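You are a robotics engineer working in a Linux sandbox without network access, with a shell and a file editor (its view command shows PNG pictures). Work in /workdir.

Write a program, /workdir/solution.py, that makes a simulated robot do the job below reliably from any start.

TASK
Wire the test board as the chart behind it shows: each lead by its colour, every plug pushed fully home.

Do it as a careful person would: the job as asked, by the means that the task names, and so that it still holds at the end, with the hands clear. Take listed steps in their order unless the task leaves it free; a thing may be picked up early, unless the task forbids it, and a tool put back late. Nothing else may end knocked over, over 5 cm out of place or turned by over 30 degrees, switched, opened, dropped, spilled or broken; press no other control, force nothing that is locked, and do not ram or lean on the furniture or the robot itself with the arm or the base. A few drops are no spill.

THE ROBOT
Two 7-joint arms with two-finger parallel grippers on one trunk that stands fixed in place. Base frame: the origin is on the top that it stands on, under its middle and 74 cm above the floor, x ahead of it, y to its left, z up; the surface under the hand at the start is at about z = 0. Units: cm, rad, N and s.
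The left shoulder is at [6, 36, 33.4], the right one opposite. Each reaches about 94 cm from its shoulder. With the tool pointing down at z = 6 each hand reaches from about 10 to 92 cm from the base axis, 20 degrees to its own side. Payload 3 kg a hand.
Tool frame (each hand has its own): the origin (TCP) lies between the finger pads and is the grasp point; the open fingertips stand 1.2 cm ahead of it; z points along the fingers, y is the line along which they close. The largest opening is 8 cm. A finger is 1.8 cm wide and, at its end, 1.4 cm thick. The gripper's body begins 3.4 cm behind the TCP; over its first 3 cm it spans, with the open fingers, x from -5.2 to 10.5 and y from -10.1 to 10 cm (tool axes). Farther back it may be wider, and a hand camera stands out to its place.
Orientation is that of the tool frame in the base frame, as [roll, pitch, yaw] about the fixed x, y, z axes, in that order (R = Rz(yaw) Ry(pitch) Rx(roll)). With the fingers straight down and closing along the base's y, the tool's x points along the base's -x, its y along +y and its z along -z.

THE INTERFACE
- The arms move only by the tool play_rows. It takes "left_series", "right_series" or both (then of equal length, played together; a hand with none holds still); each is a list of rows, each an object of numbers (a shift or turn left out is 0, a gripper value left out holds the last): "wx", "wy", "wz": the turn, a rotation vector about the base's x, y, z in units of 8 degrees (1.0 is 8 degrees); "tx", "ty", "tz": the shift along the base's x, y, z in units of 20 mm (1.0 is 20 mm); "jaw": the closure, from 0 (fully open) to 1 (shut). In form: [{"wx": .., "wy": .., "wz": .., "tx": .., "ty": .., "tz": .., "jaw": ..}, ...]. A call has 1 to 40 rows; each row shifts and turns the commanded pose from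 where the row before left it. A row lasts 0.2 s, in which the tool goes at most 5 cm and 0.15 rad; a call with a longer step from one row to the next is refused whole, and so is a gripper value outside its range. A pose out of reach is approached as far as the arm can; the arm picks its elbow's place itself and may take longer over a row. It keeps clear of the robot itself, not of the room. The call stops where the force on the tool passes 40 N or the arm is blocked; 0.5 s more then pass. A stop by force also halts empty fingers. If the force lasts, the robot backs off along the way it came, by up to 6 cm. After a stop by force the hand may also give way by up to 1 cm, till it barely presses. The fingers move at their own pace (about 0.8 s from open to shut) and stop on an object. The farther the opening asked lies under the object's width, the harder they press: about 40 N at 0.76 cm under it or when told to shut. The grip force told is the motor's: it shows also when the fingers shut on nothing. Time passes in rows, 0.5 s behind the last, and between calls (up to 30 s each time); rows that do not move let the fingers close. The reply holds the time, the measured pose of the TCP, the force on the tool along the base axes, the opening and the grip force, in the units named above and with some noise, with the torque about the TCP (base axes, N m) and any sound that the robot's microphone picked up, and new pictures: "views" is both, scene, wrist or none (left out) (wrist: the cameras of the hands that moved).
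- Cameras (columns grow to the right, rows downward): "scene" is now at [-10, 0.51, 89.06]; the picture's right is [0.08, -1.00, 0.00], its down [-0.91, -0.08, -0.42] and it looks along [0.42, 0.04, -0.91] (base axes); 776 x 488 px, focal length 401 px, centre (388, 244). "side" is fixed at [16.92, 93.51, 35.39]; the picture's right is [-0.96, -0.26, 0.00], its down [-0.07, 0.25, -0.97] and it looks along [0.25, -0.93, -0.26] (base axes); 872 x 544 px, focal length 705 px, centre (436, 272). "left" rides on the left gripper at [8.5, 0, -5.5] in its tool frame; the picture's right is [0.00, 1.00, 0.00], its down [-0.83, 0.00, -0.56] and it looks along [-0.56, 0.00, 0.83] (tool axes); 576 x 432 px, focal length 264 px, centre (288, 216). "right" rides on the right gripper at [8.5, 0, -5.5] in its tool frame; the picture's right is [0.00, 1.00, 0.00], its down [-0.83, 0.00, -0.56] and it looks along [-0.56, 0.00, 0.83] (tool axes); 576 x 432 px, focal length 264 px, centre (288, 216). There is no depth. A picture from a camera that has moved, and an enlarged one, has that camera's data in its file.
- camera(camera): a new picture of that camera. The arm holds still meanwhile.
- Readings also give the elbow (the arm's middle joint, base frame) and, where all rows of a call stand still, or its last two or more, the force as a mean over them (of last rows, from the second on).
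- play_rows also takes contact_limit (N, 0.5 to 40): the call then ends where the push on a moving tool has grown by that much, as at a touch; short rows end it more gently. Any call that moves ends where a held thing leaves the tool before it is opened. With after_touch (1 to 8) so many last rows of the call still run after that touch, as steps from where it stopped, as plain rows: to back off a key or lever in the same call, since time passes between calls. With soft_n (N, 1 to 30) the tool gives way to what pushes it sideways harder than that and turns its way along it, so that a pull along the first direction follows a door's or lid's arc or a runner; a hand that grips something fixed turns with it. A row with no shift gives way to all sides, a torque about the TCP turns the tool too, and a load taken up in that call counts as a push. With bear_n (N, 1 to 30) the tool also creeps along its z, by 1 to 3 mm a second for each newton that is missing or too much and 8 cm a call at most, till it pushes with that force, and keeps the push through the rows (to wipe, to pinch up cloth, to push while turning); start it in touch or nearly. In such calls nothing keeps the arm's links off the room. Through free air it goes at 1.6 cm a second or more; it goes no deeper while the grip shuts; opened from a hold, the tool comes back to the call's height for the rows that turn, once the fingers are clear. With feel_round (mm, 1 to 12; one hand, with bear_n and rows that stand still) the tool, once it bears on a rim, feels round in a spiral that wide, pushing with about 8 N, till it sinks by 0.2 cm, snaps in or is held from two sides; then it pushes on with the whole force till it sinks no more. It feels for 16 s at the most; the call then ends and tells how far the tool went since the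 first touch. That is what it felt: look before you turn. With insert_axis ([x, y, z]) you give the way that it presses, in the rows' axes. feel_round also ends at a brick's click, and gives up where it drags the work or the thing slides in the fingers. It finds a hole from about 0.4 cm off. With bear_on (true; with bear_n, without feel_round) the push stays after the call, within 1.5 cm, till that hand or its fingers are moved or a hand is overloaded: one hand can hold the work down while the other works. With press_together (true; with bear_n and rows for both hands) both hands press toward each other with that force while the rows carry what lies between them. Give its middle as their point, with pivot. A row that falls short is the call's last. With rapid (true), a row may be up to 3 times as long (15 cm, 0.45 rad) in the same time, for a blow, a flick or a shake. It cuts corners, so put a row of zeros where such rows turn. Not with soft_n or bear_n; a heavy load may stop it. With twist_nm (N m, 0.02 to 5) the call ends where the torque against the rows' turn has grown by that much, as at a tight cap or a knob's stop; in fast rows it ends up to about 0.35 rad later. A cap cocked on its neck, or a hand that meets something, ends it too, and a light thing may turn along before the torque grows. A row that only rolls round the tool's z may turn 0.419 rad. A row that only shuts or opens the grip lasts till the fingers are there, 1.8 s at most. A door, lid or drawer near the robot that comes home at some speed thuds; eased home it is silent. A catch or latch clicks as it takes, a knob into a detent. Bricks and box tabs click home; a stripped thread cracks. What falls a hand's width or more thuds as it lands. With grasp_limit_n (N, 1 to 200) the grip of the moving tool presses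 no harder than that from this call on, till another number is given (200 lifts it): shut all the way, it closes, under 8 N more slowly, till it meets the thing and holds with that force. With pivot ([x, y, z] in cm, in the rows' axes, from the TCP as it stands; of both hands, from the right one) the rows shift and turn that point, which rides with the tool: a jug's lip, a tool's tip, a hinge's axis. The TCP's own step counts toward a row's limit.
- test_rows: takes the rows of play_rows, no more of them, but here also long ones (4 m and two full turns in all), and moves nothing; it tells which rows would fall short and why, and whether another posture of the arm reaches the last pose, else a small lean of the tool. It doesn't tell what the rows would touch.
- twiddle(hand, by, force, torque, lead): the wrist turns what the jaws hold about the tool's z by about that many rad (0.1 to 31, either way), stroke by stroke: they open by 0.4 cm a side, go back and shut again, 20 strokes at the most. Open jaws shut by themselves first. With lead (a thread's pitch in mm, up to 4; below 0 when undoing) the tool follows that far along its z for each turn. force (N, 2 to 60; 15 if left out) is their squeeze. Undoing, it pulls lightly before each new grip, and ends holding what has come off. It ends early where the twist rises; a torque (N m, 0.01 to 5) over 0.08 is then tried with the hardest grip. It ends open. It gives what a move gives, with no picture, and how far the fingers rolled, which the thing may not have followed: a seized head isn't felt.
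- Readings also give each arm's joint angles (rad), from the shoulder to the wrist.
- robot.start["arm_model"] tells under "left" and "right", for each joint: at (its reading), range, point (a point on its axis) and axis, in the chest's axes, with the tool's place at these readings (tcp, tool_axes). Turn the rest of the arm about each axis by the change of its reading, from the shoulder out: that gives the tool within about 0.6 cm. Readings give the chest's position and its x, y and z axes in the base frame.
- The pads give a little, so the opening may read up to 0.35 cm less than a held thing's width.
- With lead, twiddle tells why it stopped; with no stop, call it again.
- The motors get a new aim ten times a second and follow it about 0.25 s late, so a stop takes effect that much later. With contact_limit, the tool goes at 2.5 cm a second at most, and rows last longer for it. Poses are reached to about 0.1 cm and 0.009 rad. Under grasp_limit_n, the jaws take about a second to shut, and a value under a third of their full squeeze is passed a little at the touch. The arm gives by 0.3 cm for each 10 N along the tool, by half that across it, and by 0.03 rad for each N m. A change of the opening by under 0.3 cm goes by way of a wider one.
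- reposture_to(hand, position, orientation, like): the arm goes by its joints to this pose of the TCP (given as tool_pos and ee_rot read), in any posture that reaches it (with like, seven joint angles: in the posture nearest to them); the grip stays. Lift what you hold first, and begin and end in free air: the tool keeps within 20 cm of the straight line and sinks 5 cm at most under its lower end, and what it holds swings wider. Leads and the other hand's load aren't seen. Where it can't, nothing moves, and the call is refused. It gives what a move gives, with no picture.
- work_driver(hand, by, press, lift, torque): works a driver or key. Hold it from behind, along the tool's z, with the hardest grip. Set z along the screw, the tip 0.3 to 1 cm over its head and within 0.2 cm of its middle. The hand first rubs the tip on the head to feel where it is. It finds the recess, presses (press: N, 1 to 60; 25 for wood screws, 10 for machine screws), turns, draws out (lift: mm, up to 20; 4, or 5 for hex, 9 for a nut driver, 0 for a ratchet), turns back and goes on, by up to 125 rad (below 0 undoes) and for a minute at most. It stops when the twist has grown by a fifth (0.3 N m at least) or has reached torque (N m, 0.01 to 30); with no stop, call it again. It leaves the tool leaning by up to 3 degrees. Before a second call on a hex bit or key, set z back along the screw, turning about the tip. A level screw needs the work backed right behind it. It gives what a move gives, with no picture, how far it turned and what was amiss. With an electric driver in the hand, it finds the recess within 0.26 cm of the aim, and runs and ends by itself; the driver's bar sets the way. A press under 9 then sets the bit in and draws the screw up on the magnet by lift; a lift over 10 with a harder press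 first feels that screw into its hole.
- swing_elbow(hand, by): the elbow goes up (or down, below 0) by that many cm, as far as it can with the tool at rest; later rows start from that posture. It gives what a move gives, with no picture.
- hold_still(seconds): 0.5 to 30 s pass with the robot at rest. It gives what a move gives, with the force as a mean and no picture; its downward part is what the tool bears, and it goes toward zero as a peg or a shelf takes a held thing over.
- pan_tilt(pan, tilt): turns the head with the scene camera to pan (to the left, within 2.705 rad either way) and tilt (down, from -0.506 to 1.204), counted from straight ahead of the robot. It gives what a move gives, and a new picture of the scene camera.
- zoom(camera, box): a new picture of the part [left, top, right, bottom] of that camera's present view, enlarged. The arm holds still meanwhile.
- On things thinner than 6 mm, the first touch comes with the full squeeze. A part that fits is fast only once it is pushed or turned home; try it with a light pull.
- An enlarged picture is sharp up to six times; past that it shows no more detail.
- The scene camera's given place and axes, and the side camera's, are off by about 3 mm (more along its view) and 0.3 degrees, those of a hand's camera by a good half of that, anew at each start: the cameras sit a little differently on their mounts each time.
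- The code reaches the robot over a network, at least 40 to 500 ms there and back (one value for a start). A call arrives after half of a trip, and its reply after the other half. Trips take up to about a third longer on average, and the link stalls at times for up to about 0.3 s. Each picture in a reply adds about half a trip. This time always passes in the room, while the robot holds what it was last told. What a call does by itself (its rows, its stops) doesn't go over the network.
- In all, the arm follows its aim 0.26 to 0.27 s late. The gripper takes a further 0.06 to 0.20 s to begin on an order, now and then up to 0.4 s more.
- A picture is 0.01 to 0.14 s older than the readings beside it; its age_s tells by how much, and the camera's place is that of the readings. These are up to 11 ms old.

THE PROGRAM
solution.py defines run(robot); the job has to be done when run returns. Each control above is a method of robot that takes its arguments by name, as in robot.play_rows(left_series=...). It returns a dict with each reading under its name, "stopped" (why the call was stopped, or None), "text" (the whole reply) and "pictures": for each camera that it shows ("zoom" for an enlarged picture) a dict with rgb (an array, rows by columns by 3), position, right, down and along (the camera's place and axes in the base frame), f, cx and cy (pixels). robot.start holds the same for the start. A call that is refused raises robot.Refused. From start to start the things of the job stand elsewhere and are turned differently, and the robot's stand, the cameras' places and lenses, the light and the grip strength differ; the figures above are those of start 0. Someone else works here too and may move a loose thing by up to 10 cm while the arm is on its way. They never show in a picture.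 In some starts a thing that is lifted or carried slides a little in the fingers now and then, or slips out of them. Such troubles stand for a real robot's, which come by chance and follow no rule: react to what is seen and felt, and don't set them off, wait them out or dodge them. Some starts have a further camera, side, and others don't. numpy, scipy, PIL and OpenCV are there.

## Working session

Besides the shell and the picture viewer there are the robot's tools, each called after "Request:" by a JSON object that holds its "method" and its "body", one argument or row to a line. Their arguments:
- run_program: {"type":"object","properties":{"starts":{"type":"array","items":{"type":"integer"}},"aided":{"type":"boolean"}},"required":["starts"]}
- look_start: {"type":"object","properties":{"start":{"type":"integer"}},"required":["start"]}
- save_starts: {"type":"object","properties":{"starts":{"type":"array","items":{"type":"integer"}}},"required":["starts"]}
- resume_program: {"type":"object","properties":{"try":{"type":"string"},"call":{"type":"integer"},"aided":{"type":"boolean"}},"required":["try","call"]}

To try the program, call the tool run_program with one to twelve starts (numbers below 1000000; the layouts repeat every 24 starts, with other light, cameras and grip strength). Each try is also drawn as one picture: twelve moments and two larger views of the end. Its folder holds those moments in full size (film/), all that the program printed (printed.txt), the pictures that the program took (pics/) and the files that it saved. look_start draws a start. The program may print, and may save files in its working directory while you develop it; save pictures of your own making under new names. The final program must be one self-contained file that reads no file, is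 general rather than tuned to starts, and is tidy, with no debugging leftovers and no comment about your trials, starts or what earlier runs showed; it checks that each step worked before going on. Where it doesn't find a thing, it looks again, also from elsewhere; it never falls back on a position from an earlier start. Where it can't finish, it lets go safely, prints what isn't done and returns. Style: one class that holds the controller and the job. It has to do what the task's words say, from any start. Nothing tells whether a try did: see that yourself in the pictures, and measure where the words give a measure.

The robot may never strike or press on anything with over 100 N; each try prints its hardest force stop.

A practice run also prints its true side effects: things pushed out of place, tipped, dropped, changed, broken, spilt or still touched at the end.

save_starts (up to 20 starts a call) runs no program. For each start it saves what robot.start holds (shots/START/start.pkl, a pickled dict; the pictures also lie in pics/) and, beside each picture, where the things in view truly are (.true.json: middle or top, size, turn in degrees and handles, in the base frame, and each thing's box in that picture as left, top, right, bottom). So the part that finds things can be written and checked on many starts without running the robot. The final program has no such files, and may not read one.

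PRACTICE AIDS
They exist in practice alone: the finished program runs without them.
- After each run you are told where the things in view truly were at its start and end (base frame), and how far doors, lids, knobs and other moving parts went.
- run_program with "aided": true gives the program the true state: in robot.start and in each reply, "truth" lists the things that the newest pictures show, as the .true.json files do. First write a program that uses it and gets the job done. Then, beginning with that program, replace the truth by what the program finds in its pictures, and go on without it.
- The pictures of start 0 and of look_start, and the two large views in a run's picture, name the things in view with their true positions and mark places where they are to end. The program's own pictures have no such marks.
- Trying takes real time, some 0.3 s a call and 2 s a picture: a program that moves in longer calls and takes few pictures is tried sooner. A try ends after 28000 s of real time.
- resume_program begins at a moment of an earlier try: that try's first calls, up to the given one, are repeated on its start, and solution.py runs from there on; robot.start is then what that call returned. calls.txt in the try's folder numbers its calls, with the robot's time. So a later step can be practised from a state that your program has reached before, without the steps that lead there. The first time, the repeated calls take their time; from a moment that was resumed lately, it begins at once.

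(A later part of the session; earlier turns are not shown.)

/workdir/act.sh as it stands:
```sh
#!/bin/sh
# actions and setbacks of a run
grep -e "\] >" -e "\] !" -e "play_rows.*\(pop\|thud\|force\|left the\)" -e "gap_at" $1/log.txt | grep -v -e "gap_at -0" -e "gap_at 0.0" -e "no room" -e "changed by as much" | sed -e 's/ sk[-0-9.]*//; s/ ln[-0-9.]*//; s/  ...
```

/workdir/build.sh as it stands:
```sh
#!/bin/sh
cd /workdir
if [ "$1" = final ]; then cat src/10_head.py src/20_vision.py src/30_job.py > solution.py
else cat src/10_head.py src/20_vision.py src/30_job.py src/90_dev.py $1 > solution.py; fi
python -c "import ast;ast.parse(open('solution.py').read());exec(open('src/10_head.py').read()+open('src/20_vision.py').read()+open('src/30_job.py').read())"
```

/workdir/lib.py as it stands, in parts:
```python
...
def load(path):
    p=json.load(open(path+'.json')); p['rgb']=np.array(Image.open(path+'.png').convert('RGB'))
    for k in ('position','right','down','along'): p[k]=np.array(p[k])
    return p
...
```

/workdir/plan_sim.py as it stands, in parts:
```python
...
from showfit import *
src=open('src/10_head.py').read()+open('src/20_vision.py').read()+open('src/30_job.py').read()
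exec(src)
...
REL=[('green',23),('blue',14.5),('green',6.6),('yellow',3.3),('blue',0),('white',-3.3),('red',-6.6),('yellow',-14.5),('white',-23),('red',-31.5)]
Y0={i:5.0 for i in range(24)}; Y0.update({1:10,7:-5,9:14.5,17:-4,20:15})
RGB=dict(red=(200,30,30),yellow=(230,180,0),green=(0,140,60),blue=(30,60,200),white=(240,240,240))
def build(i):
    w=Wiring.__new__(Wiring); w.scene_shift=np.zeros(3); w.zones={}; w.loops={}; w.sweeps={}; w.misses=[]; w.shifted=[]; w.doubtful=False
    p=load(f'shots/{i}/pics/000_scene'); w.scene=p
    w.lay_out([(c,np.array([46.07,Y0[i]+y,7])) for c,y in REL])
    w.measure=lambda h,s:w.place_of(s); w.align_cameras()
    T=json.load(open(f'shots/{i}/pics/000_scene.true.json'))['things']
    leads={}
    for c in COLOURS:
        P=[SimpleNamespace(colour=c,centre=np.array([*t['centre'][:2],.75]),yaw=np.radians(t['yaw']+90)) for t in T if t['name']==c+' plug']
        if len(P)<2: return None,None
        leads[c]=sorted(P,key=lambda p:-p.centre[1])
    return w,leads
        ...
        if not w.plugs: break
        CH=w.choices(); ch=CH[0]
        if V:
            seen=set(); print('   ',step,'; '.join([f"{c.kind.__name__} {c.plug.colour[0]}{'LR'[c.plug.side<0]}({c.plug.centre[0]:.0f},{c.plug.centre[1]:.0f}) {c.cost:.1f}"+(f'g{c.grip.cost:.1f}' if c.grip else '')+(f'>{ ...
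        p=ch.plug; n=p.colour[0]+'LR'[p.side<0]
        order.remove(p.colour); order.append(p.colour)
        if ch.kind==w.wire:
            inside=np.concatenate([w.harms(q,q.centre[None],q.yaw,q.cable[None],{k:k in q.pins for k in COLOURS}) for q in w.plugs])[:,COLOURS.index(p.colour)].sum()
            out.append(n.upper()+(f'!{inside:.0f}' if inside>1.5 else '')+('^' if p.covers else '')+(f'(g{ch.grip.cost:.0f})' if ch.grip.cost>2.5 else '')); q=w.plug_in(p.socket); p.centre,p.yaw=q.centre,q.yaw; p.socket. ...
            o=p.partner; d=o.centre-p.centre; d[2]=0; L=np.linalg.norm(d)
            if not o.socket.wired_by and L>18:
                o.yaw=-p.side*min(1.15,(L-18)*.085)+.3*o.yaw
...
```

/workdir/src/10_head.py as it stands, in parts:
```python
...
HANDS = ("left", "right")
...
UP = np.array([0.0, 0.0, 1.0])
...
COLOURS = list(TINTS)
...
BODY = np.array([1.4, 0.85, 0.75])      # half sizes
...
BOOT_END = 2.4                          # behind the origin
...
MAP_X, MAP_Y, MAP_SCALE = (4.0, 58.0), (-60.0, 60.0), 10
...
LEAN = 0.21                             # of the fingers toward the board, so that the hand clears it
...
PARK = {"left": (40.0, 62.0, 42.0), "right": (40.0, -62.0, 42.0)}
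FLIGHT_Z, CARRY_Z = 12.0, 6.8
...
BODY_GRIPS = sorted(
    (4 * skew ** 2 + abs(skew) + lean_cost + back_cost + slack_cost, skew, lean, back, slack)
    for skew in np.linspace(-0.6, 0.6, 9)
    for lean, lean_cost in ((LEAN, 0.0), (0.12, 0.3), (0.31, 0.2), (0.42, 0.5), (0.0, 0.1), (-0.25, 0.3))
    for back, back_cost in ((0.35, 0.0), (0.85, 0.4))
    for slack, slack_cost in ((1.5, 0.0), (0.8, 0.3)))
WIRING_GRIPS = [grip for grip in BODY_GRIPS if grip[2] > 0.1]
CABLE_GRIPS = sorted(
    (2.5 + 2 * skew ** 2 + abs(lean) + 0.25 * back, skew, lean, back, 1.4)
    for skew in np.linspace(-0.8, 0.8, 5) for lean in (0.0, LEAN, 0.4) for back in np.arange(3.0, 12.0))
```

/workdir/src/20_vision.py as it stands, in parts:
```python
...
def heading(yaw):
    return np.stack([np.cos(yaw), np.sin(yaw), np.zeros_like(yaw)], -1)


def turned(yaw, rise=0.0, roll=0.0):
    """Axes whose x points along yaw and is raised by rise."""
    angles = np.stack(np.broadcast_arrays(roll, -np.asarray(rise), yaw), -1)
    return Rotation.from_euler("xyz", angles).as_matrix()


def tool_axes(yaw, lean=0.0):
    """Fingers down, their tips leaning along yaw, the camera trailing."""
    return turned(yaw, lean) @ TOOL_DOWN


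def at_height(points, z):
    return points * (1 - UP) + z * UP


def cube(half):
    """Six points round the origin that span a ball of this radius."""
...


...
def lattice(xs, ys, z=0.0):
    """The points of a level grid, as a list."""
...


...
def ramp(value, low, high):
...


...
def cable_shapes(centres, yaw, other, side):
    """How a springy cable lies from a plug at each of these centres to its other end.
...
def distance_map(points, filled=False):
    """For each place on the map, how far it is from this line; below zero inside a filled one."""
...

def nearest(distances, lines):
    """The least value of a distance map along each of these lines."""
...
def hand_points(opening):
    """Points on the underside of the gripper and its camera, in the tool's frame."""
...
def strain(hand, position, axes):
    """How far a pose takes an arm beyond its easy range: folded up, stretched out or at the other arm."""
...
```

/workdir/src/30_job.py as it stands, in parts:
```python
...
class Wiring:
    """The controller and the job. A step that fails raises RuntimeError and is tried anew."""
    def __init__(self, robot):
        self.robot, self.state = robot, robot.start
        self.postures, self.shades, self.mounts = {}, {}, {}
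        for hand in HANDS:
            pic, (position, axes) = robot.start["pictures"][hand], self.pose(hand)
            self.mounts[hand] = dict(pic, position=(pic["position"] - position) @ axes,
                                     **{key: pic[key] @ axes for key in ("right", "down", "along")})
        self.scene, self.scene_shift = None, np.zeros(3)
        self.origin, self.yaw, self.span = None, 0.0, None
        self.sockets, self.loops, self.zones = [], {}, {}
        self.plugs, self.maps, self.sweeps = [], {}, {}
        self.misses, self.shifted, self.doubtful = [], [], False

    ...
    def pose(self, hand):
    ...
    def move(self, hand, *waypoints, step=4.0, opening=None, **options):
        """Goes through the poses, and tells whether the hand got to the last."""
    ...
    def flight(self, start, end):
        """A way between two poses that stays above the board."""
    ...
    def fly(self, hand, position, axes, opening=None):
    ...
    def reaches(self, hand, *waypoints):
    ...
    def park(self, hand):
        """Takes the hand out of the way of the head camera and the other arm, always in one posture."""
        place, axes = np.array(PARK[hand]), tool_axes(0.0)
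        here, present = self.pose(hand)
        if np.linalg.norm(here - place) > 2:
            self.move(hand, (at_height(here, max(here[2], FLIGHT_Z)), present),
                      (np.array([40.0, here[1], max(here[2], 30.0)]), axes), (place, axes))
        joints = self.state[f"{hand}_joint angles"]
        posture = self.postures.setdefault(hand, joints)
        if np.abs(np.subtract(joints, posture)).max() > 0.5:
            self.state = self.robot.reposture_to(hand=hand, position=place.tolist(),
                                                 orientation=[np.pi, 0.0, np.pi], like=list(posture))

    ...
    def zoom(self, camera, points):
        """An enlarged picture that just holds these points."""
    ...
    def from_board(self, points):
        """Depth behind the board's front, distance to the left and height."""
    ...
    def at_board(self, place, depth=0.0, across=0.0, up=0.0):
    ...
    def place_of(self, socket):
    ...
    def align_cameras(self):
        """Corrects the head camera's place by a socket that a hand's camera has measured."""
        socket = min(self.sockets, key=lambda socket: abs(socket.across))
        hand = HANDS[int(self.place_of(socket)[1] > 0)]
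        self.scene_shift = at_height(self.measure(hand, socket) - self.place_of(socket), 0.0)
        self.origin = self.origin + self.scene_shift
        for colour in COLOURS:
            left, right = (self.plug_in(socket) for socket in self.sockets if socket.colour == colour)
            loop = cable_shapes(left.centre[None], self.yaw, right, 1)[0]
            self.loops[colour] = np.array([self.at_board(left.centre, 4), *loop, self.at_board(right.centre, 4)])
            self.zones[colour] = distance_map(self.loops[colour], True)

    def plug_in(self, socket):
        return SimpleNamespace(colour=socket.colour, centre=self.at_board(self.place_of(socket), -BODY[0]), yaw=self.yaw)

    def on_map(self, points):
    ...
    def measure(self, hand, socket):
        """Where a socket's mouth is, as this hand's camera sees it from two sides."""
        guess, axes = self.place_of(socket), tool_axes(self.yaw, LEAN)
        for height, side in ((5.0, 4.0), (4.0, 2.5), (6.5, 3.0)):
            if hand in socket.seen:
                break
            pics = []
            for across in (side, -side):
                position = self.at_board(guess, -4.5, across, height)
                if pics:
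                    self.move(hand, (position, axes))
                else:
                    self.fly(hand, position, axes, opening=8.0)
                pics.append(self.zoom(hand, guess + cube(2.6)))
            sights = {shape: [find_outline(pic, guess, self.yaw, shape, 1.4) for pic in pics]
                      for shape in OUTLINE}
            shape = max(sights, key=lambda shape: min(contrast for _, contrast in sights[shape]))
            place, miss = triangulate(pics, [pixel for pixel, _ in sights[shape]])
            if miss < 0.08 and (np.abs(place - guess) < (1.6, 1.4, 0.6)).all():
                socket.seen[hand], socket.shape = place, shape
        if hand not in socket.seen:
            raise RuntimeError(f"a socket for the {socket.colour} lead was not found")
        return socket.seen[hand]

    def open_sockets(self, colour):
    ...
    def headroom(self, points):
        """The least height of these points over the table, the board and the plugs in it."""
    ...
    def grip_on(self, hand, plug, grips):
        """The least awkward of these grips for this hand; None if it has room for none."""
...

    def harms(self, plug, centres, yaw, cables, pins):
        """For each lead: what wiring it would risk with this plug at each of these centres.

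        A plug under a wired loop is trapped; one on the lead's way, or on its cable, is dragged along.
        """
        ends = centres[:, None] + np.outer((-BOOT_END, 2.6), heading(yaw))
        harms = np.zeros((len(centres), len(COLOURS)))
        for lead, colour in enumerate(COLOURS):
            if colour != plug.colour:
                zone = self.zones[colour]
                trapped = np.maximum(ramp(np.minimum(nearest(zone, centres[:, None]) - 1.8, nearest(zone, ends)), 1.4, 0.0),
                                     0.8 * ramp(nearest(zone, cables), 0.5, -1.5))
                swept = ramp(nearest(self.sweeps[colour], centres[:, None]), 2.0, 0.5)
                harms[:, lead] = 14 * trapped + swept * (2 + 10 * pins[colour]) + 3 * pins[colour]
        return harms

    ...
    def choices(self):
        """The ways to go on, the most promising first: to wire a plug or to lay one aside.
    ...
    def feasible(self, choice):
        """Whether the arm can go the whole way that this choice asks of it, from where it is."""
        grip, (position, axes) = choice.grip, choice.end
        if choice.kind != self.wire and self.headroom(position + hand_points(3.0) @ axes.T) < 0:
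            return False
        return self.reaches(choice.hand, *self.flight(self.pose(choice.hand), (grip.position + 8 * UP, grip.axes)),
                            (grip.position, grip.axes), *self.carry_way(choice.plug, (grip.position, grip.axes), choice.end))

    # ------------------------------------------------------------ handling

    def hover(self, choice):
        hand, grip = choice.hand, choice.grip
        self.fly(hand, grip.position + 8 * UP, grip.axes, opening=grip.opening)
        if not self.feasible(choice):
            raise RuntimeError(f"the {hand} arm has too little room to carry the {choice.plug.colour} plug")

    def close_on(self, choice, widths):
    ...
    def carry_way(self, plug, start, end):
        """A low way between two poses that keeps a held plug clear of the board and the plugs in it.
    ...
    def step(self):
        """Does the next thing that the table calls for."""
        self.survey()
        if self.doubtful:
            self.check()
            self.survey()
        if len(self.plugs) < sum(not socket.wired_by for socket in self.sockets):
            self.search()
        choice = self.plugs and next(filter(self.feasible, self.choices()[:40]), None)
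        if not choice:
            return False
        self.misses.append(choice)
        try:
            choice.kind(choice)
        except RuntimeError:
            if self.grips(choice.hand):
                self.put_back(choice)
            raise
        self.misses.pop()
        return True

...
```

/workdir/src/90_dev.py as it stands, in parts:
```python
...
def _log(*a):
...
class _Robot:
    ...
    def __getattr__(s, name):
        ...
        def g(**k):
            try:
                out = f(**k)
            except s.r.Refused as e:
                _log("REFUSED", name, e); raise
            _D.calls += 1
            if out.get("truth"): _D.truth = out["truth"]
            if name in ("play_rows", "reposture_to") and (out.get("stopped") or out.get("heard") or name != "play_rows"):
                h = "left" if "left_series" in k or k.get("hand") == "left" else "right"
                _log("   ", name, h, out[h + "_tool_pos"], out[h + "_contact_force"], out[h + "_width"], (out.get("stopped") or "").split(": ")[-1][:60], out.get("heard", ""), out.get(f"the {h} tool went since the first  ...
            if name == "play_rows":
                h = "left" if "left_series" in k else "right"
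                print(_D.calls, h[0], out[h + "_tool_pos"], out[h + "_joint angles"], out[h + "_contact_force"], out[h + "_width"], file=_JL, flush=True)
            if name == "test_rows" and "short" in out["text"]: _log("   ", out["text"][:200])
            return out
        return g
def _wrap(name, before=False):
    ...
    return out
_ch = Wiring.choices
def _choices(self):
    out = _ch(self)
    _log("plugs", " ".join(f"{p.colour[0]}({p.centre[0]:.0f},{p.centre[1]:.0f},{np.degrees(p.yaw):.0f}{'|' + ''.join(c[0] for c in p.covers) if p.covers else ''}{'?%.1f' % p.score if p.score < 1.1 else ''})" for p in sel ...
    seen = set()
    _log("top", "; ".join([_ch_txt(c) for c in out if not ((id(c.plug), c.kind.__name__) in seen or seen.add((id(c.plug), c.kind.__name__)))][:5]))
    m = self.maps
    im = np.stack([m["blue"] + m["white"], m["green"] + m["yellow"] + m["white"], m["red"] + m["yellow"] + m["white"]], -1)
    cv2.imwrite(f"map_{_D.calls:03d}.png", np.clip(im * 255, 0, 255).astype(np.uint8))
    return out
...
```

View /workdir/start0/pics/000_side.png

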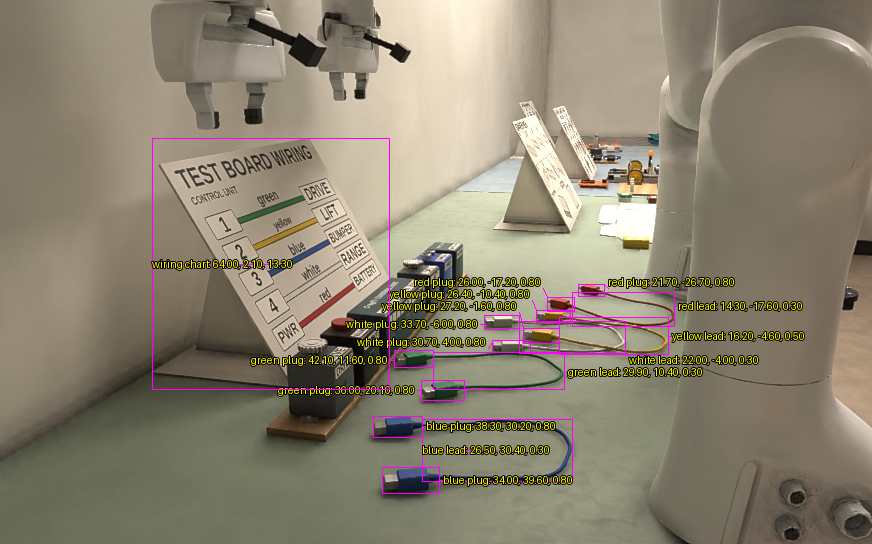

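```bash
cd /workdir; grep -h -A8 "> draw_aside" runs/016_start*/log.txt | grep -e "draw_aside" -e "set_opening [01]\." -e "play_rows" | grep -v "set_opening 1.[5-9]" | cut -c1-130 | sed 's/  */ /g'; grep -h "passed its" -B4 runs/016_start22/log.txt | cut -c1-150; grep -A1 "^\[233\]" runs/016_start6/log.txt | cut -c1-200 | head -3
```

```text
[228] > draw_aside yR(27,-8) l 3.6 ->(14,-4) sk-0.40 ln0.0 bk5.0 sl1.4 cl0.20 g4.1
[233] play_rows left [24.15, -4.19, 1.34] [-0.5, -0.7, 0.0] 0.29 thud 
[233] set_opening 0.29
[390] > draw_aside wL(34,1) l 3.5 ->(18,1) sk0.00 ln0.0 bk7.0 sl1.4 cl0.20 g4.4
[395] set_opening 0.28
[397] play_rows left [17.95, 0.85, 1.56] [0.4, -0.3, 1.3] 0.28 the force on the tool changed by as much as was asked; the c 
[400] play_rows left [39.99, 62.17, 41.77] [-0.8, 0.1, 0.3] 2.58 thud 
[402] top wire gR(11,10) r 13.1; shift wR(34,6) l 13.6 ->(27,-10); draw_aside yL(36,2) r 15.4 ->(12,4); shift yL(36,2) r 15.8 ->(2
[563] > draw_aside yL(22,-2) l 10.5 ->(23,4) sk0.00 ln0.0 bk3.0 sl1.4 cl0.20 g3.2
[568] set_opening 0.48
[570] play_rows left [23.53, 3.8, 1.62] [0.1, -0.7, 0.8] 0.47 the force on the tool changed by as much as was asked; the c 
[576] top wire gR(13,10) r -7.3; shift gR(13,10) r -3.3 ->(25,17); draw_aside gR(13,10) r -0.4 ->(21,17); shift yR(20,-4) l 6.9 ->
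[675] > draw_aside wL(42,-1) l 19.6 ->(24,-10) sk0.00 ln0.0 bk4.0 sl1.4 cl0.20 g4.1
[680] set_opening 0.17
[681] play_rows left [38.33, -3.02, 5.1] [-0.8, 0.5, -2.0] 0.17 the force on the tool changed by as much as was asked; the c 
[688] top wire gR(13,10) r -7.4; shift gR(13,10) r -3.4 ->(25,17); draw_aside gR(13,10) r -0.7 ->(22,17); shift yL(21,2) r 19.6 ->
[789] > draw_aside wL(42,-3) r 33.1 ->(22,-7) sk0.00 ln0.21 bk4.0 sl1.4 cl0.20 g4.4
[793] play_rows right [38.53, -4.2, 2.14] [0.7, -0.3, 2.6] 2.0 the force on the tool changed by as much as was asked; the c 
[794] set_opening 0.02
[298] > draw_aside bR(40,37) r 10.1 ->(20,20) sk-0.80 ln0.0 bk11.0 sl1.4 cl0.20 g6.7
[303] set_opening 0.29
[304] play_rows right [20.16, 20.05, 6.72] [2.2, 0.8, 0.2] 0.29 the force on the tool changed by as much as was asked; the c 
[311] top draw_aside bR(43,33) r 8.0 ->(23,20)
[312] > draw_aside bR(43,33) r 8.0 ->(23,20) sk0.00 ln0.0 bk8.0 sl1.4 cl0.20 g4.5
[317] set_opening 0.00
[322] top draw_aside bR(43,33) r 12.1 ->(23,20)
[323] > draw_aside bR(43,33) r 12.1 ->(23,20) sk0.00 ln0.0 bk8.0 sl1.4 cl0.20 g4.5
[328] set_opening 0.02
[333] top draw_aside bR(43,33) r 16.2 ->(23,20)
[334] > draw_aside bR(43,33) r 16.2 ->(23,20) sk0.00 ln0.0 bk8.0 sl1.4 cl0.20 g4.5
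[339] set_opening 0.00
[344] top draw_aside bR(43,33) r 20.3 ->(23,20)
[345] > draw_aside bR(43,33) r 20.3 ->(23,20) sk0.00 ln0.0 bk8.0 sl1.4 cl0.20 g4.5
[350] set_opening 0.01
[353] play_rows right [40.04, -62.01, 41.98] [0.1, 0.4, 0.4] 1.99 pop 
[357] set_opening 1.63
[359]    fit [ 0.09 -0.18 -0.02  0.03] 0.89 err [ 0.   -0.16 -0.17] tilt 91 rise 1.1
[361]     play_rows left [43.18, 27.99, 5.3] [-0.1, -0.3, -0.6] 1.62 it sank and bears again, or is held from two sides; the comm snap [0.57, -0.03, 0
[362] set_opening 2.01
[365]     reposture_to left [45.98, 28.92, 9.4] [0.3, 0.0, 0.3] 2.01 the force on the tool passed its limit at 48 N (the readings  
[233]     play_rows left [24.15, -4.19, 1.34] [-0.5, -0.7, 0.0] 0.29  thud 
[233] set_opening 0.29
[236] set_opening 2.58
```

```bash
cd /workdir; awk '$1>=358 && $1<=372' runs/016_start22/joints.txt | cut -c1-120; grep -e "^\[36[3-9]\]" runs/016_start22/log.txt | cut -c1-200|head -5; ./act.sh runs/016_start22 | cut -c1-900;  awk '$1>=100 && $1<=102' runs/016_start6/joints.txt | cut -c1-120; awk '$1==168 || $1==188' runs/016_start9/joints.txt | cut -c1-120; python - <<'E'
import pickle
s=pickle.load(open('shots/0/start.pkl','rb'))
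print([[round(x,2) for x in j['range']] for j in s['arm_model']['left']['joints']] if 'joints' in s['arm_model']['left'] else s['arm_model']['left'])
E
```

```text
358 l [39.77, 27.82, 5.28] [1.086, 0.48, -1.04, 2.77, -1.318, -0.394, 1.489] [0.3, -0.9, -0.2] 1.63
360 l [41.3, 28.05, 5.28] [0.822, 0.398, -0.82, 2.67, -1.557, -0.278, 1.653] [0.3, -1.2, -0.9] 1.63
361 l [43.18, 27.99, 5.3] [0.918, 0.534, -0.909, 2.512, -1.815, -0.407, 1.986] [-0.1, -0.3, -0.6] 1.62
362 l [43.18, 27.99, 5.3] [0.918, 0.536, -0.909, 2.512, -1.813, -0.407, 1.986] [0.3, 0.3, -0.4] 2.01
363 l [42.83, 28.0, 7.86] [1.124, 0.581, -1.124, 2.515, -1.862, -0.522, 2.068] [0.9, -0.5, 0.6] 2.01
364 l [42.7, 28.0, 9.05] [1.21, 0.602, -1.215, 2.527, -1.855, -0.567, 2.072] [-0.3, -0.4, -0.5] 2.01
[365]     reposture_to left [45.98, 28.92, 9.4] [0.3, 0.0, 0.3] 2.01 the force on the tool passed its limit at 48 N (the readings  
[367] plugs g(23,10,-92)
[367] top wire gR(23,10) r -8.0; shift gR(23,10) r 3.2 ->(24,17); draw_aside gR(23,10) r 6.6 ->(22,17)
[368]     right hand would fall short: row 2, 3, 4, 5, 6, 7 (row 2: the arm would meet the robot's body; short by 5.5 cm and 0.105 rad; another posture of the arm reaches the last pose)
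[369]     left hand would fall short: row 7, 8, 9 (row 7: joint 6, 7 at its end (1 is at the shoulder); short by 3.8 cm and 0.489 rad; another posture of the arm reaches the last pose)
[16]yR(37,-9) l 1.4>(24,-8) [30]WrR(36,-31) l 0.0 [50]WrL(40,-21) l -7.8 [70]wR(40,2) r 2.7>(20,5) [85]WyR(24,-8) l 2.0 [103] gap_at 0.78 [103]press_home ({colour=yellow across=-11.39 home=False} 0. [113]WyL(32,1) l -8.0 [133]gR(32,11) r 13.2>(33,16) [147]gR(34,16) r 13.6>(30,2) [161]WwR(21,2) r 6.8 [182]gR(31,0) r -1.6>(26,5) [197]WwL(37,10) l -3.4 g4.6 [217]gL(37,20) r 7.3>(23,13) [231]gL(25,12) r 8.4>(20,14) [246]WbR(36,26) r 3.9 [266]gL(28,6) r -1.3>(21,14) [280]WbL(31,31) r -8.0 [310]gL(25,10) l 23.0>(36,23) g3.7 [326]WgL(35,21) r 4.8 g4.3 [337] !green lead was held back on its way [347]WgL(36,21) l 6.6 g3.9 [388]gR(23,10) l 4.6>(24,17) [403]WgR(25,17) r -8.0 [419]check () [425] gap_at 0.12 
101 l [25.72, 7.72, 14.61] [-0.183, -1.414, 1.56, 2.819, 1.457, 1.243, 0.265] [-0.2, 0.2, 0.4] 3.19
102 l [40.04, 61.82, 42.2] [-1.285, -0.492, 0.529, 2.26, 0.253, 1.325, -0.871] [0.3, 0.2, -0.2] 3.19
168 r [40.6, 38.66, 12.76] [1.18, 1.349, -0.007, 0.429, -0.187, 1.293, 1.223] [0.3, -0.1, -0.5] 8.02
188 r [40.35, 38.87, 12.9] [1.143, 1.3, 0.12, 0.52, -0.318, 1.255, 1.262] [0.4, -0.1, -0.6] 7.97
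{'at': [0.13963, -0.01588, 0.08133, 2.11534, 0.0014, 1.04214, 0.22026], 'range': [[-2.86234, 2.86234], [-1.72788, 1.72788], [-2.86234, 2.86234], [0.10472, 3.03687], [-2.86234, 2.86234], [-0.57596, 3.12414], [-3.64774, 2.07694]], 'point': [[6.0, 36.0, 0.0], [6.0, 36.0, 0.0], [5.5, 36.07, 31.6], [13.55, 34.26, 31.73], [49.97, 26.1, 19.49], [49.97, 26.1, 19.49], [58.55, 24.17, 8.79]], 'axis': [[0.0, 0.0, -1.0], [0.1392, 0.9903, 0.0], [0.0158, -0.0022, -0.9999], [0.2192, 0.9757, 0.0013], [-0.8427, 0.1886, 0.5043], [0.2185, 0.9758, 0.0001], [-0.0001, 0.0, 1.0]], 'slides': [False, False, False, False, False, False, False], 'tcp': [58.55, 24.17, -1.21], 'tool_axes': [[-1.0, 0.0, -0.0001], [0.0, 1.0, 0.0], [0.0001, 0.0, -1.0]]}
```

```bash
cd /workdir; python - <<'E'
s=open('src/30_job.py').read()
a=s.index("    def harms(self"); b=s.index("    # ------------------------------------------------------------ handling")
s=s[:a]+'''    def trapped(self, colour, centres, yaw, cables):
        """From 0 to 1: how far this lead's loop, once wired, lies on a plug at these centres or on its cable."""
        zone, ends = self.zones[colour], centres[:, None] + np.outer((-BOOT_END, 2.6), heading(yaw))
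        return np.maximum(ramp(np.minimum(nearest(zone, centres[:, None]) - 1.8, nearest(zone, ends)), 1.4, 0.0),
                          0.8 * ramp(nearest(zone, cables), 0.5, -1.5))

    def upset(self, plug, partners):
        """How much wiring this plug would cross, swing round or drag its partner at each of these places."""
        back, across, _ = (self.from_board(self.plug_in(plug.socket).centre) - self.from_board(partners)).T
        distance = np.hypot(back, across)
        swing = ramp(distance, 13, 29) * (0.9 + 0.03 * back)
        return 12 * ramp(plug.side * across, 4, -1) + 6 * ramp(swing, 1.2, 1.75) + 10 * ramp(distance + 0.4 * back, 42, 52)

    def harms(self, plug, centres, yaw, cables, pins):
        """For each loose plug: what wiring it would risk with this one at each of these centres.

        A plug under a wired loop is trapped; one on the lead's way, or on its cable, is dragged along.
        """
        harms = np.zeros((len(centres), len(self.plugs)))
        for index, other in enumerate(self.plugs):
            if other is plug.partner:
                harms[:, index] = self.upset(other, centres)
            elif other is not plug:
                swept, pinned = ramp(nearest(self.sweeps[other.colour], centres[:, None]), 2.0, 0.5), pins[other.colour]
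                harms[:, index] = (14 * self.trapped(other.colour, centres, yaw, cables) + 2.5 * swept + 5 * pinned
                                   + 8 * swept * pinned + 4 * ramp(np.linalg.norm(centres - other.centre, axis=1), 5.0, 3.5))
        return harms

    def spread(self, plug, places, partners):
        """What counts against a plug lying too near its partner, on the wrong side of it or too far from it."""
        apart = self.from_board(places) - self.from_board(partners)
        return 12 * ramp(plug.side * apart[..., 1], 7.0, 2.0) + 12 * ramp(np.linalg.norm(apart, axis=-1), 22.0, 32.0)

    def prospects(self, plug):
        """For each spot on the table and each loose plug: the cost of laying this one there and wiring that one."""
        spots, axes = self.spots, tool_axes(self.yaw, LEAN)
        cables = cable_shapes(spots, self.yaw, plug.partner, plug.side)[:, :17]
        lines = np.concatenate([spots[:, None] + np.outer(np.arange(-2, 3), heading(self.yaw)), cables], 1)
        way = np.linalg.norm(spots - plug.centre, axis=1)
        costs = (1 + 0.03 * way + 6 * ramp(way, 4.5, 2.5) + ramp(self.from_board(spots)[:, 0], -19, -27)
                 + 0.2 * self.shifted.count(plug.colour) ** 2 + np.min([strain(hand, spots, axes) for hand in HANDS], 0)
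                 + sum(4.5 if self.open_sockets(colour) else 8.0 for colour in plug.covers))
        pins = dict.fromkeys(COLOURS, 0.0)
        for other in self.plugs:
            if other is not plug:
                costs += 6 * ramp(np.linalg.norm((spots - other.centre) @ turned(self.yaw) / (1.4, 1, 1), axis=1), 5.5, 3.5)
            if other.colour != plug.colour:
                costs += 3 * ramp(nearest(other.distances, spots[:, None]), 2.5, 0.8)
                pins[other.colour] = np.maximum(pins[other.colour], ramp(nearest(other.distances, lines), 1.6, 0.6))
        for colour in set(COLOURS) - {plug.colour}:
            costs += 2 * pins[colour] + (0.8 if self.open_sockets(colour) else 8) * self.trapped(colour, spots, self.yaw, cables)
        harms = self.harms(plug, spots, self.yaw, cables, pins)
        harms[:, self.rank(plug)] = 0.3 + np.min([strain(hand, spots, axes) + strain(hand, self.before(plug.socket), axes)
                                                  for hand in HANDS], 0)
        return costs[:, None] + harms

    def rank(self, plug):
        return [other is plug for other in self.plugs].index(True)

    def before(self, socket):
        """About where the TCP is as it begins to push a plug into this socket."""
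        return self.at_board(self.place_of(socket), -3.0, 0.0, 0.8)

    def work_out(self, way):
        """Finds the grip for a way to move a plug, and its cost for each place where it may end."""
        way.grip, way.costs = self.grip_on(way.hand, way.plug, way.grips), np.inf
        if way.grip:
            way.axes = tool_axes(self.yaw, way.grip.lean)
            way.ends = (self.before(way.plug.socket)[None] if way.kind == self.wire else
                        at_height(self.at_board(self.spots, -way.grip.back), way.grip.position[2]))
            way.costs = way.grip.cost + strain(way.hand, way.ends, way.axes)
            for miss in self.misses:
                if miss.kind == way.kind and miss.plug.socket is way.plug.socket:
                    same_place = np.linalg.norm(miss.plug.centre - way.plug.centre) < 3
                    way.costs += 1.5 * same_place + (1.0 + 1.5 * same_place) * (miss.hand == way.hand)
        return way

    def best_way(self, ways):
        """The move to make now, judged by all that it then takes to wire one more plug with the least harm."""
        ways = [way for way in ways if way.grip]
        stays = np.concatenate([plug.harms for plug in self.plugs]) + 12 * np.eye(len(self.plugs))
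        moves = np.full((len(self.plugs), len(self.spots), len(self.plugs)), np.inf)
        for way in ways:
            index = self.rank(way.plug)
            if way.kind == self.wire:
                stays[index, index] = min(stays[index, index], way.costs[0])
            else:
                moves[index] = np.minimum(moves[index], way.costs[:, None] + way.plug.prospects)
        # A lead stays as it is, or has one plug moved, or one and then the other.
        sequels, present, least = {}, {}, {}
        for index, plug in enumerate(self.plugs):
            present[plug.colour] = sum(row for row, other in zip(stays, self.plugs) if other.colour == plug.colour)
            sequels[index] = self.spread(plug, self.spots, plug.partner.centre)[:, None] if plug.partner else np.inf
            if plug.partner and len(self.open_sockets(plug.colour)) == 2:
                pairs, mate = self.spread(plug, self.spots[:, None], self.spots), self.rank(plug.partner)
                sequels[index] = sequels[index] + np.minimum((pairs[..., None] + moves[mate]).min(1), stays[mate])
            least[plug.colour] = np.minimum(least.get(plug.colour, present[plug.colour]), (moves[index] + sequels[index]).min(0))
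        urgency = np.array([8.0 * (len(self.open_sockets(plug.colour)) == 1) - 6.0 * (not plug.partner) for plug in self.plugs])
        for way in ways:
            index, colour = self.rank(way.plug), way.plug.colour
            if way.kind == self.wire:
                totals = way.costs + np.delete(stays[:, index], index).sum() - urgency[index]
            else:
                plans = way.costs[:, None] + way.plug.prospects + sequels[index]
                plans[plans > present[colour] - 0.3] = np.inf
                totals = (plans + sum(least.values()) - least[colour] - urgency).min(1) + 0.02 * way.costs
            way.end, way.cost = (way.ends[np.argmin(totals)], way.axes), totals.min()
        return min((way for way in ways if way.cost < np.inf), key=lambda way: way.cost, default=None)

    def decide(self):
        """The best move that the arms can make: to wire a plug or to lay one aside. None if there is none."""
        ways = []
        for plug in self.plugs:
            pins = {colour: colour in plug.pins for colour in COLOURS}
            plug.harms, kinds = self.harms(plug, plug.centre[None], plug.yaw, plug.cable[None], pins), [(self.wire, WIRING_GRIPS)]
            if plug.partner:
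                plug.prospects = self.prospects(plug)
                kinds += [(self.shift, BODY_GRIPS), (self.draw_aside, CABLE_GRIPS)]
            ways += [self.work_out(SimpleNamespace(plug=plug, hand=hand, kind=kind, grips=grips))
                     for hand, (kind, grips) in product(HANDS, kinds)]
        for _ in range(40):
            way = self.best_way(ways)
            if not way or self.feasible(way):
                return way
            if way.kind != self.wire and self.reaches(way.hand, *self.approach(way)):
                way.costs[np.linalg.norm(way.ends - way.end[0], axis=1) < 3] = np.inf
            else:
                way.grips = [grip for grip in way.grips if abs(grip[1] - way.grip.skew) > 0.2 or abs(grip[2] - way.grip.lean) > 0.15]
                self.work_out(way)
        return None

    def approach(self, way):
        grip = way.grip
        return self.flight(self.pose(way.hand), (grip.position + 8 * UP, grip.axes)) + [(grip.position, grip.axes)]

    def feasible(self, way):
        """Whether the arm can make this whole move from where it is."""
        approach, (position, axes) = self.approach(way), way.end
        if way.kind != self.wire and self.headroom(position + hand_points(3.0) @ axes.T) < 0:
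            return False
        return self.reaches(way.hand, *approach, *self.carry_way(way.plug, approach[-1], way.end))

'''+s[b:]
s=s.replace("choice = self.plugs and next(filter(self.feasible, self.choices()[:40]), None)","choice = self.plugs and self.decide()")
s=s.replace('''            self.zones[colour] = distance_map(self.loops[colour], True)
''','''            self.zones[colour] = distance_map(self.loops[colour], True)
        spots = self.origin + lattice(np.arange(-24.5, -6, 1.5), np.arange(self.span[0] - 20, self.span[1] + 20, 1.5),
                                      BODY[2]) @ turned(self.yaw).T
        self.spots = spots[np.min([strain(hand, spots, tool_axes(self.yaw, LEAN)) for hand in HANDS], 0) < 6]
''')
s=s.replace("self.sockets, self.loops, self.zones = [], {}, {}","self.sockets, self.loops, self.zones, self.spots = [], {}, {}, None")
a=s.index("        here, present = self.pose(hand)\n        if np.linalg.norm(here - place) > 2"); b=s.index("            self.state = self.robot.reposture_to")
s=s[:a]+'''        for tilt, back in ((0.0, 0.0), (-0.3, 0.0), (0.3, 5.0), (-0.3, 3.0)):
            here, present = self.pose(hand)
            if np.linalg.norm(here - place) > 2:
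                self.move(hand, (np.array([here[0] - back, here[1], max(here[2], FLIGHT_Z)]), turned(0.0, tilt) @ present),
                          (np.array([40.0, here[1], max(here[2], 30.0)]), axes), (place, axes))
        joints = self.state[f"{hand}_joint angles"]
        posture = self.postures.setdefault(hand, joints)
        if self.pose(hand)[0][2] > 24 and np.abs(np.subtract(joints, posture)).max() > 0.5:
'''+s[b:]
a=s.index("        for height, side in ((5.0, 4.0)"); b=s.index("            sights = {shape")
s=s[:a]+'''        homeward = 1 if hand == "left" else -1
        for height, sides in ((5.0, (4.0, -4.0)), (4.0, (2.5, -2.5)), (5.0, (7.0, 0.0)), (6.5, (3.0, -3.0)), (4.0, (8.0, 2.0))):
            poses = [(self.at_board(guess, -4.5, homeward * side, height), axes) for side in sides]
            if hand in socket.seen or not self.reaches(hand, *self.flight(self.pose(hand), poses[0]), poses[1]):
                continue
            self.fly(hand, *poses[0], opening=8.0)
            pics = [self.zoom(hand, guess + cube(2.6))]
            self.move(hand, poses[1])
            pics.append(self.zoom(hand, guess + cube(2.6)))
'''+s[b:]
open('src/30_job.py','w').write(s)

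s=open('src/90_dev.py').read()
a=s.index("_ch = Wiring.choices"); b=s.index("    m = self.maps")
s=s[:a]+'''_ch = Wiring.decide
def _choices(self):
    _log("plugs", " ".join(f"{p.colour[0]}({p.centre[0]:.0f},{p.centre[1]:.0f},{np.degrees(p.yaw):.0f}{'|' + ''.join(c[0] for c in p.covers) if p.covers else ''}{'?%.1f' % p.score if p.score < 1.1 else ''})" for p in self.plugs))
'''+s[b:]
s=s.replace("    return out\nWiring.choices = _choices","    return _ch(self)\nWiring.decide = _choices")
open('src/90_dev.py','w').write(s)

s=open('plan_sim.py').read()
a=s.index("        CH=w.choices()"); b=s.index("p=ch.plug;")
s=s[:a]+"        ch=w.decide()\n        if not ch: out.append('STALL'); break\n        "+s[b:]
s=s.replace("    w.measure=","    w.reaches=lambda *a:True; w.pose=lambda h:(np.array(PARK[h]),tool_axes(0.))\n    w.measure=")
s=s.replace("inside=np.concatenate([w.harms(q,q.centre[None],q.yaw,q.cable[None],{k:k in q.pins for k in COLOURS}) for q in w.plugs])[:,COLOURS.index(p.colour)].sum()","inside=sum(q.harms[0,w.rank(p)] for q in w.plugs)")
a=s.index("            if not o.socket.wired_by and L>18"); b=s.index("        else:\n")
s=s[:a]+'''            if not o.socket.wired_by:
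                o.yaw=-p.side*max(-p.side*o.yaw,ramp(L,13,29)*(.9-.03*d[0])); E=min(L,26-.28*d[0]); o.centre=at_height(p.centre+d*E/L,.75)
                if L>30: o.centre[0]=min(o.centre[0],37.5)
'''+s[b:]
s=s.replace("Y0.update({1:10,7:-5,9:14.5,17:-4,20:15})","Y0.update({1:10,7:-5,9:15,17:-5,20:15})")
open('plan_sim.py','w').write(s)
E
./build.sh; (python plan_sim.py 0 0 1 2 3 4 5 6 7 18 20 > p1.txt 2>&1 &  python plan_sim.py 0 8 9 10 11 12 13 14 16 22 23 > p2.txt 2>&1; wait); cat p1.txt p2.txt
```

```text
0 yl>20,12 br>34,33 wl>34,1 GL GR BR BL yr>26,4 WL WR!2 YL YR rr>29,-24 RL RR 2.5
1 yr>26,-16 yl>26,-9 RL RR gl>28,26 WR!2 WL br>31,34 GR GL BR BL yl>26,3 YR YL 2.7
2 yl>25,-6 yr>26,-14 wr>23,-0 RL!2 RR gr>20,-11 wl>20,10 gl>26,6 BR BL gr>32,-2 GL!5 GR YL!4 YR!2 wr>26,-6 WL WR 2.5
3 GL GR wl>26,6 BR BL wr>22,-2 YL YR RL RR WL WR 1.6
4 wr>37,-5 br>32,31 wl>26,6 GL GR BR BL wr>23,-5 YL YR(g3) RL RR WL WR 1.8
5 GL GR yl>26,-14 WL WR BR BL yl>26,-2 YR YL RL RR 1.4
6 wl>23,9 gl>23,15 BR BL gl>26,19 GR!2 GL!2 wr>25,-9 YL YR RR RL WL WR 2.0
7 GL GR BR BL yl>28,-6 yr>28,-26 WR WL YR YL RL RR 1.6
18 wl>20,12 GL GR BR BL RR!2 RL wr>21,4 YL YR!2 wr>26,-6 WL WR 1.7
20 br>31,40 GR GL yr>26,-4 yl>25,17 WL WR RL RR YR YL BR BL 1.8
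shifts 38
8 gr>26,6 gl>23,13 BR BL GL!2 GR wr>22,-12 wl>26,6 YL YR RL RR WL WR 1.9
9 wr>22,6 RL RR yl>22,0 WR WL yl>26,8 YR YL GR!11 bl>38,62 br>38,54 GL BR!7 BL 3.3
10 br>29,30 GR GL wl>26,6 BR BL rl>22,-18 wr>23,-6 YL YR RL RR WL WR 2.5
11 GR GL BR BL wr>23,-6 RL RR yr>26,-15 yl>23,7 WR WL YR YL 2.3
12 GL GR BR BL wl>26,6 wr>22,-3 YL YR WL WR RL RR 1.6
13 yl>25,-11 WR!3 WL gl>22,12 BL BR GL GR YL YR(g5) RL RR 2.1
14 br>31,33 GL GR wl>25,7 BR BL wr>20,-0 yl>25,-5 YR!4 YL!2 RL RR wr>26,-6 WL WR 1.4
16 br>23,21 GL!6 wl>22,7 GR BR BL wr>22,-0 YL!4 YR!4 RL RR wr>26,-6 WL WR 1.6
22 yr>25,-8 RR RL wr>20,6 YL YR!3 WR!2 wl~>20,-6 WL bl>35,37 br>31,30 GL GR BR BL 1.5
23 br>37,33 GL GR wl>26,6 BR BL wr>23,-3 yr>22,-15 RL RR yr>29,-27 yl>26,-15 WL WR yr>34,-27 YL YR(g5) 1.5
shifts 41
```

```bash
cd /workdir; python - <<'E'
s=open('src/30_job.py').read()
s=s.replace('''        spots = self.origin + lattice(np.arange(-24.5, -6, 1.5), np.arange(self.span[0] - 20, self.span[1] + 20, 1.5),
                                      BODY[2]) @ turned(self.yaw).T
''','''        spots = lattice(self.origin[0] + np.arange(-24.5, -6, 1.5), np.arange(MAP_Y[0] + 7, MAP_Y[1] - 6, 1.5), BODY[2])
''')
open('src/30_job.py','w').write(s)
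E
./build.sh
```

```text
(no output)
```

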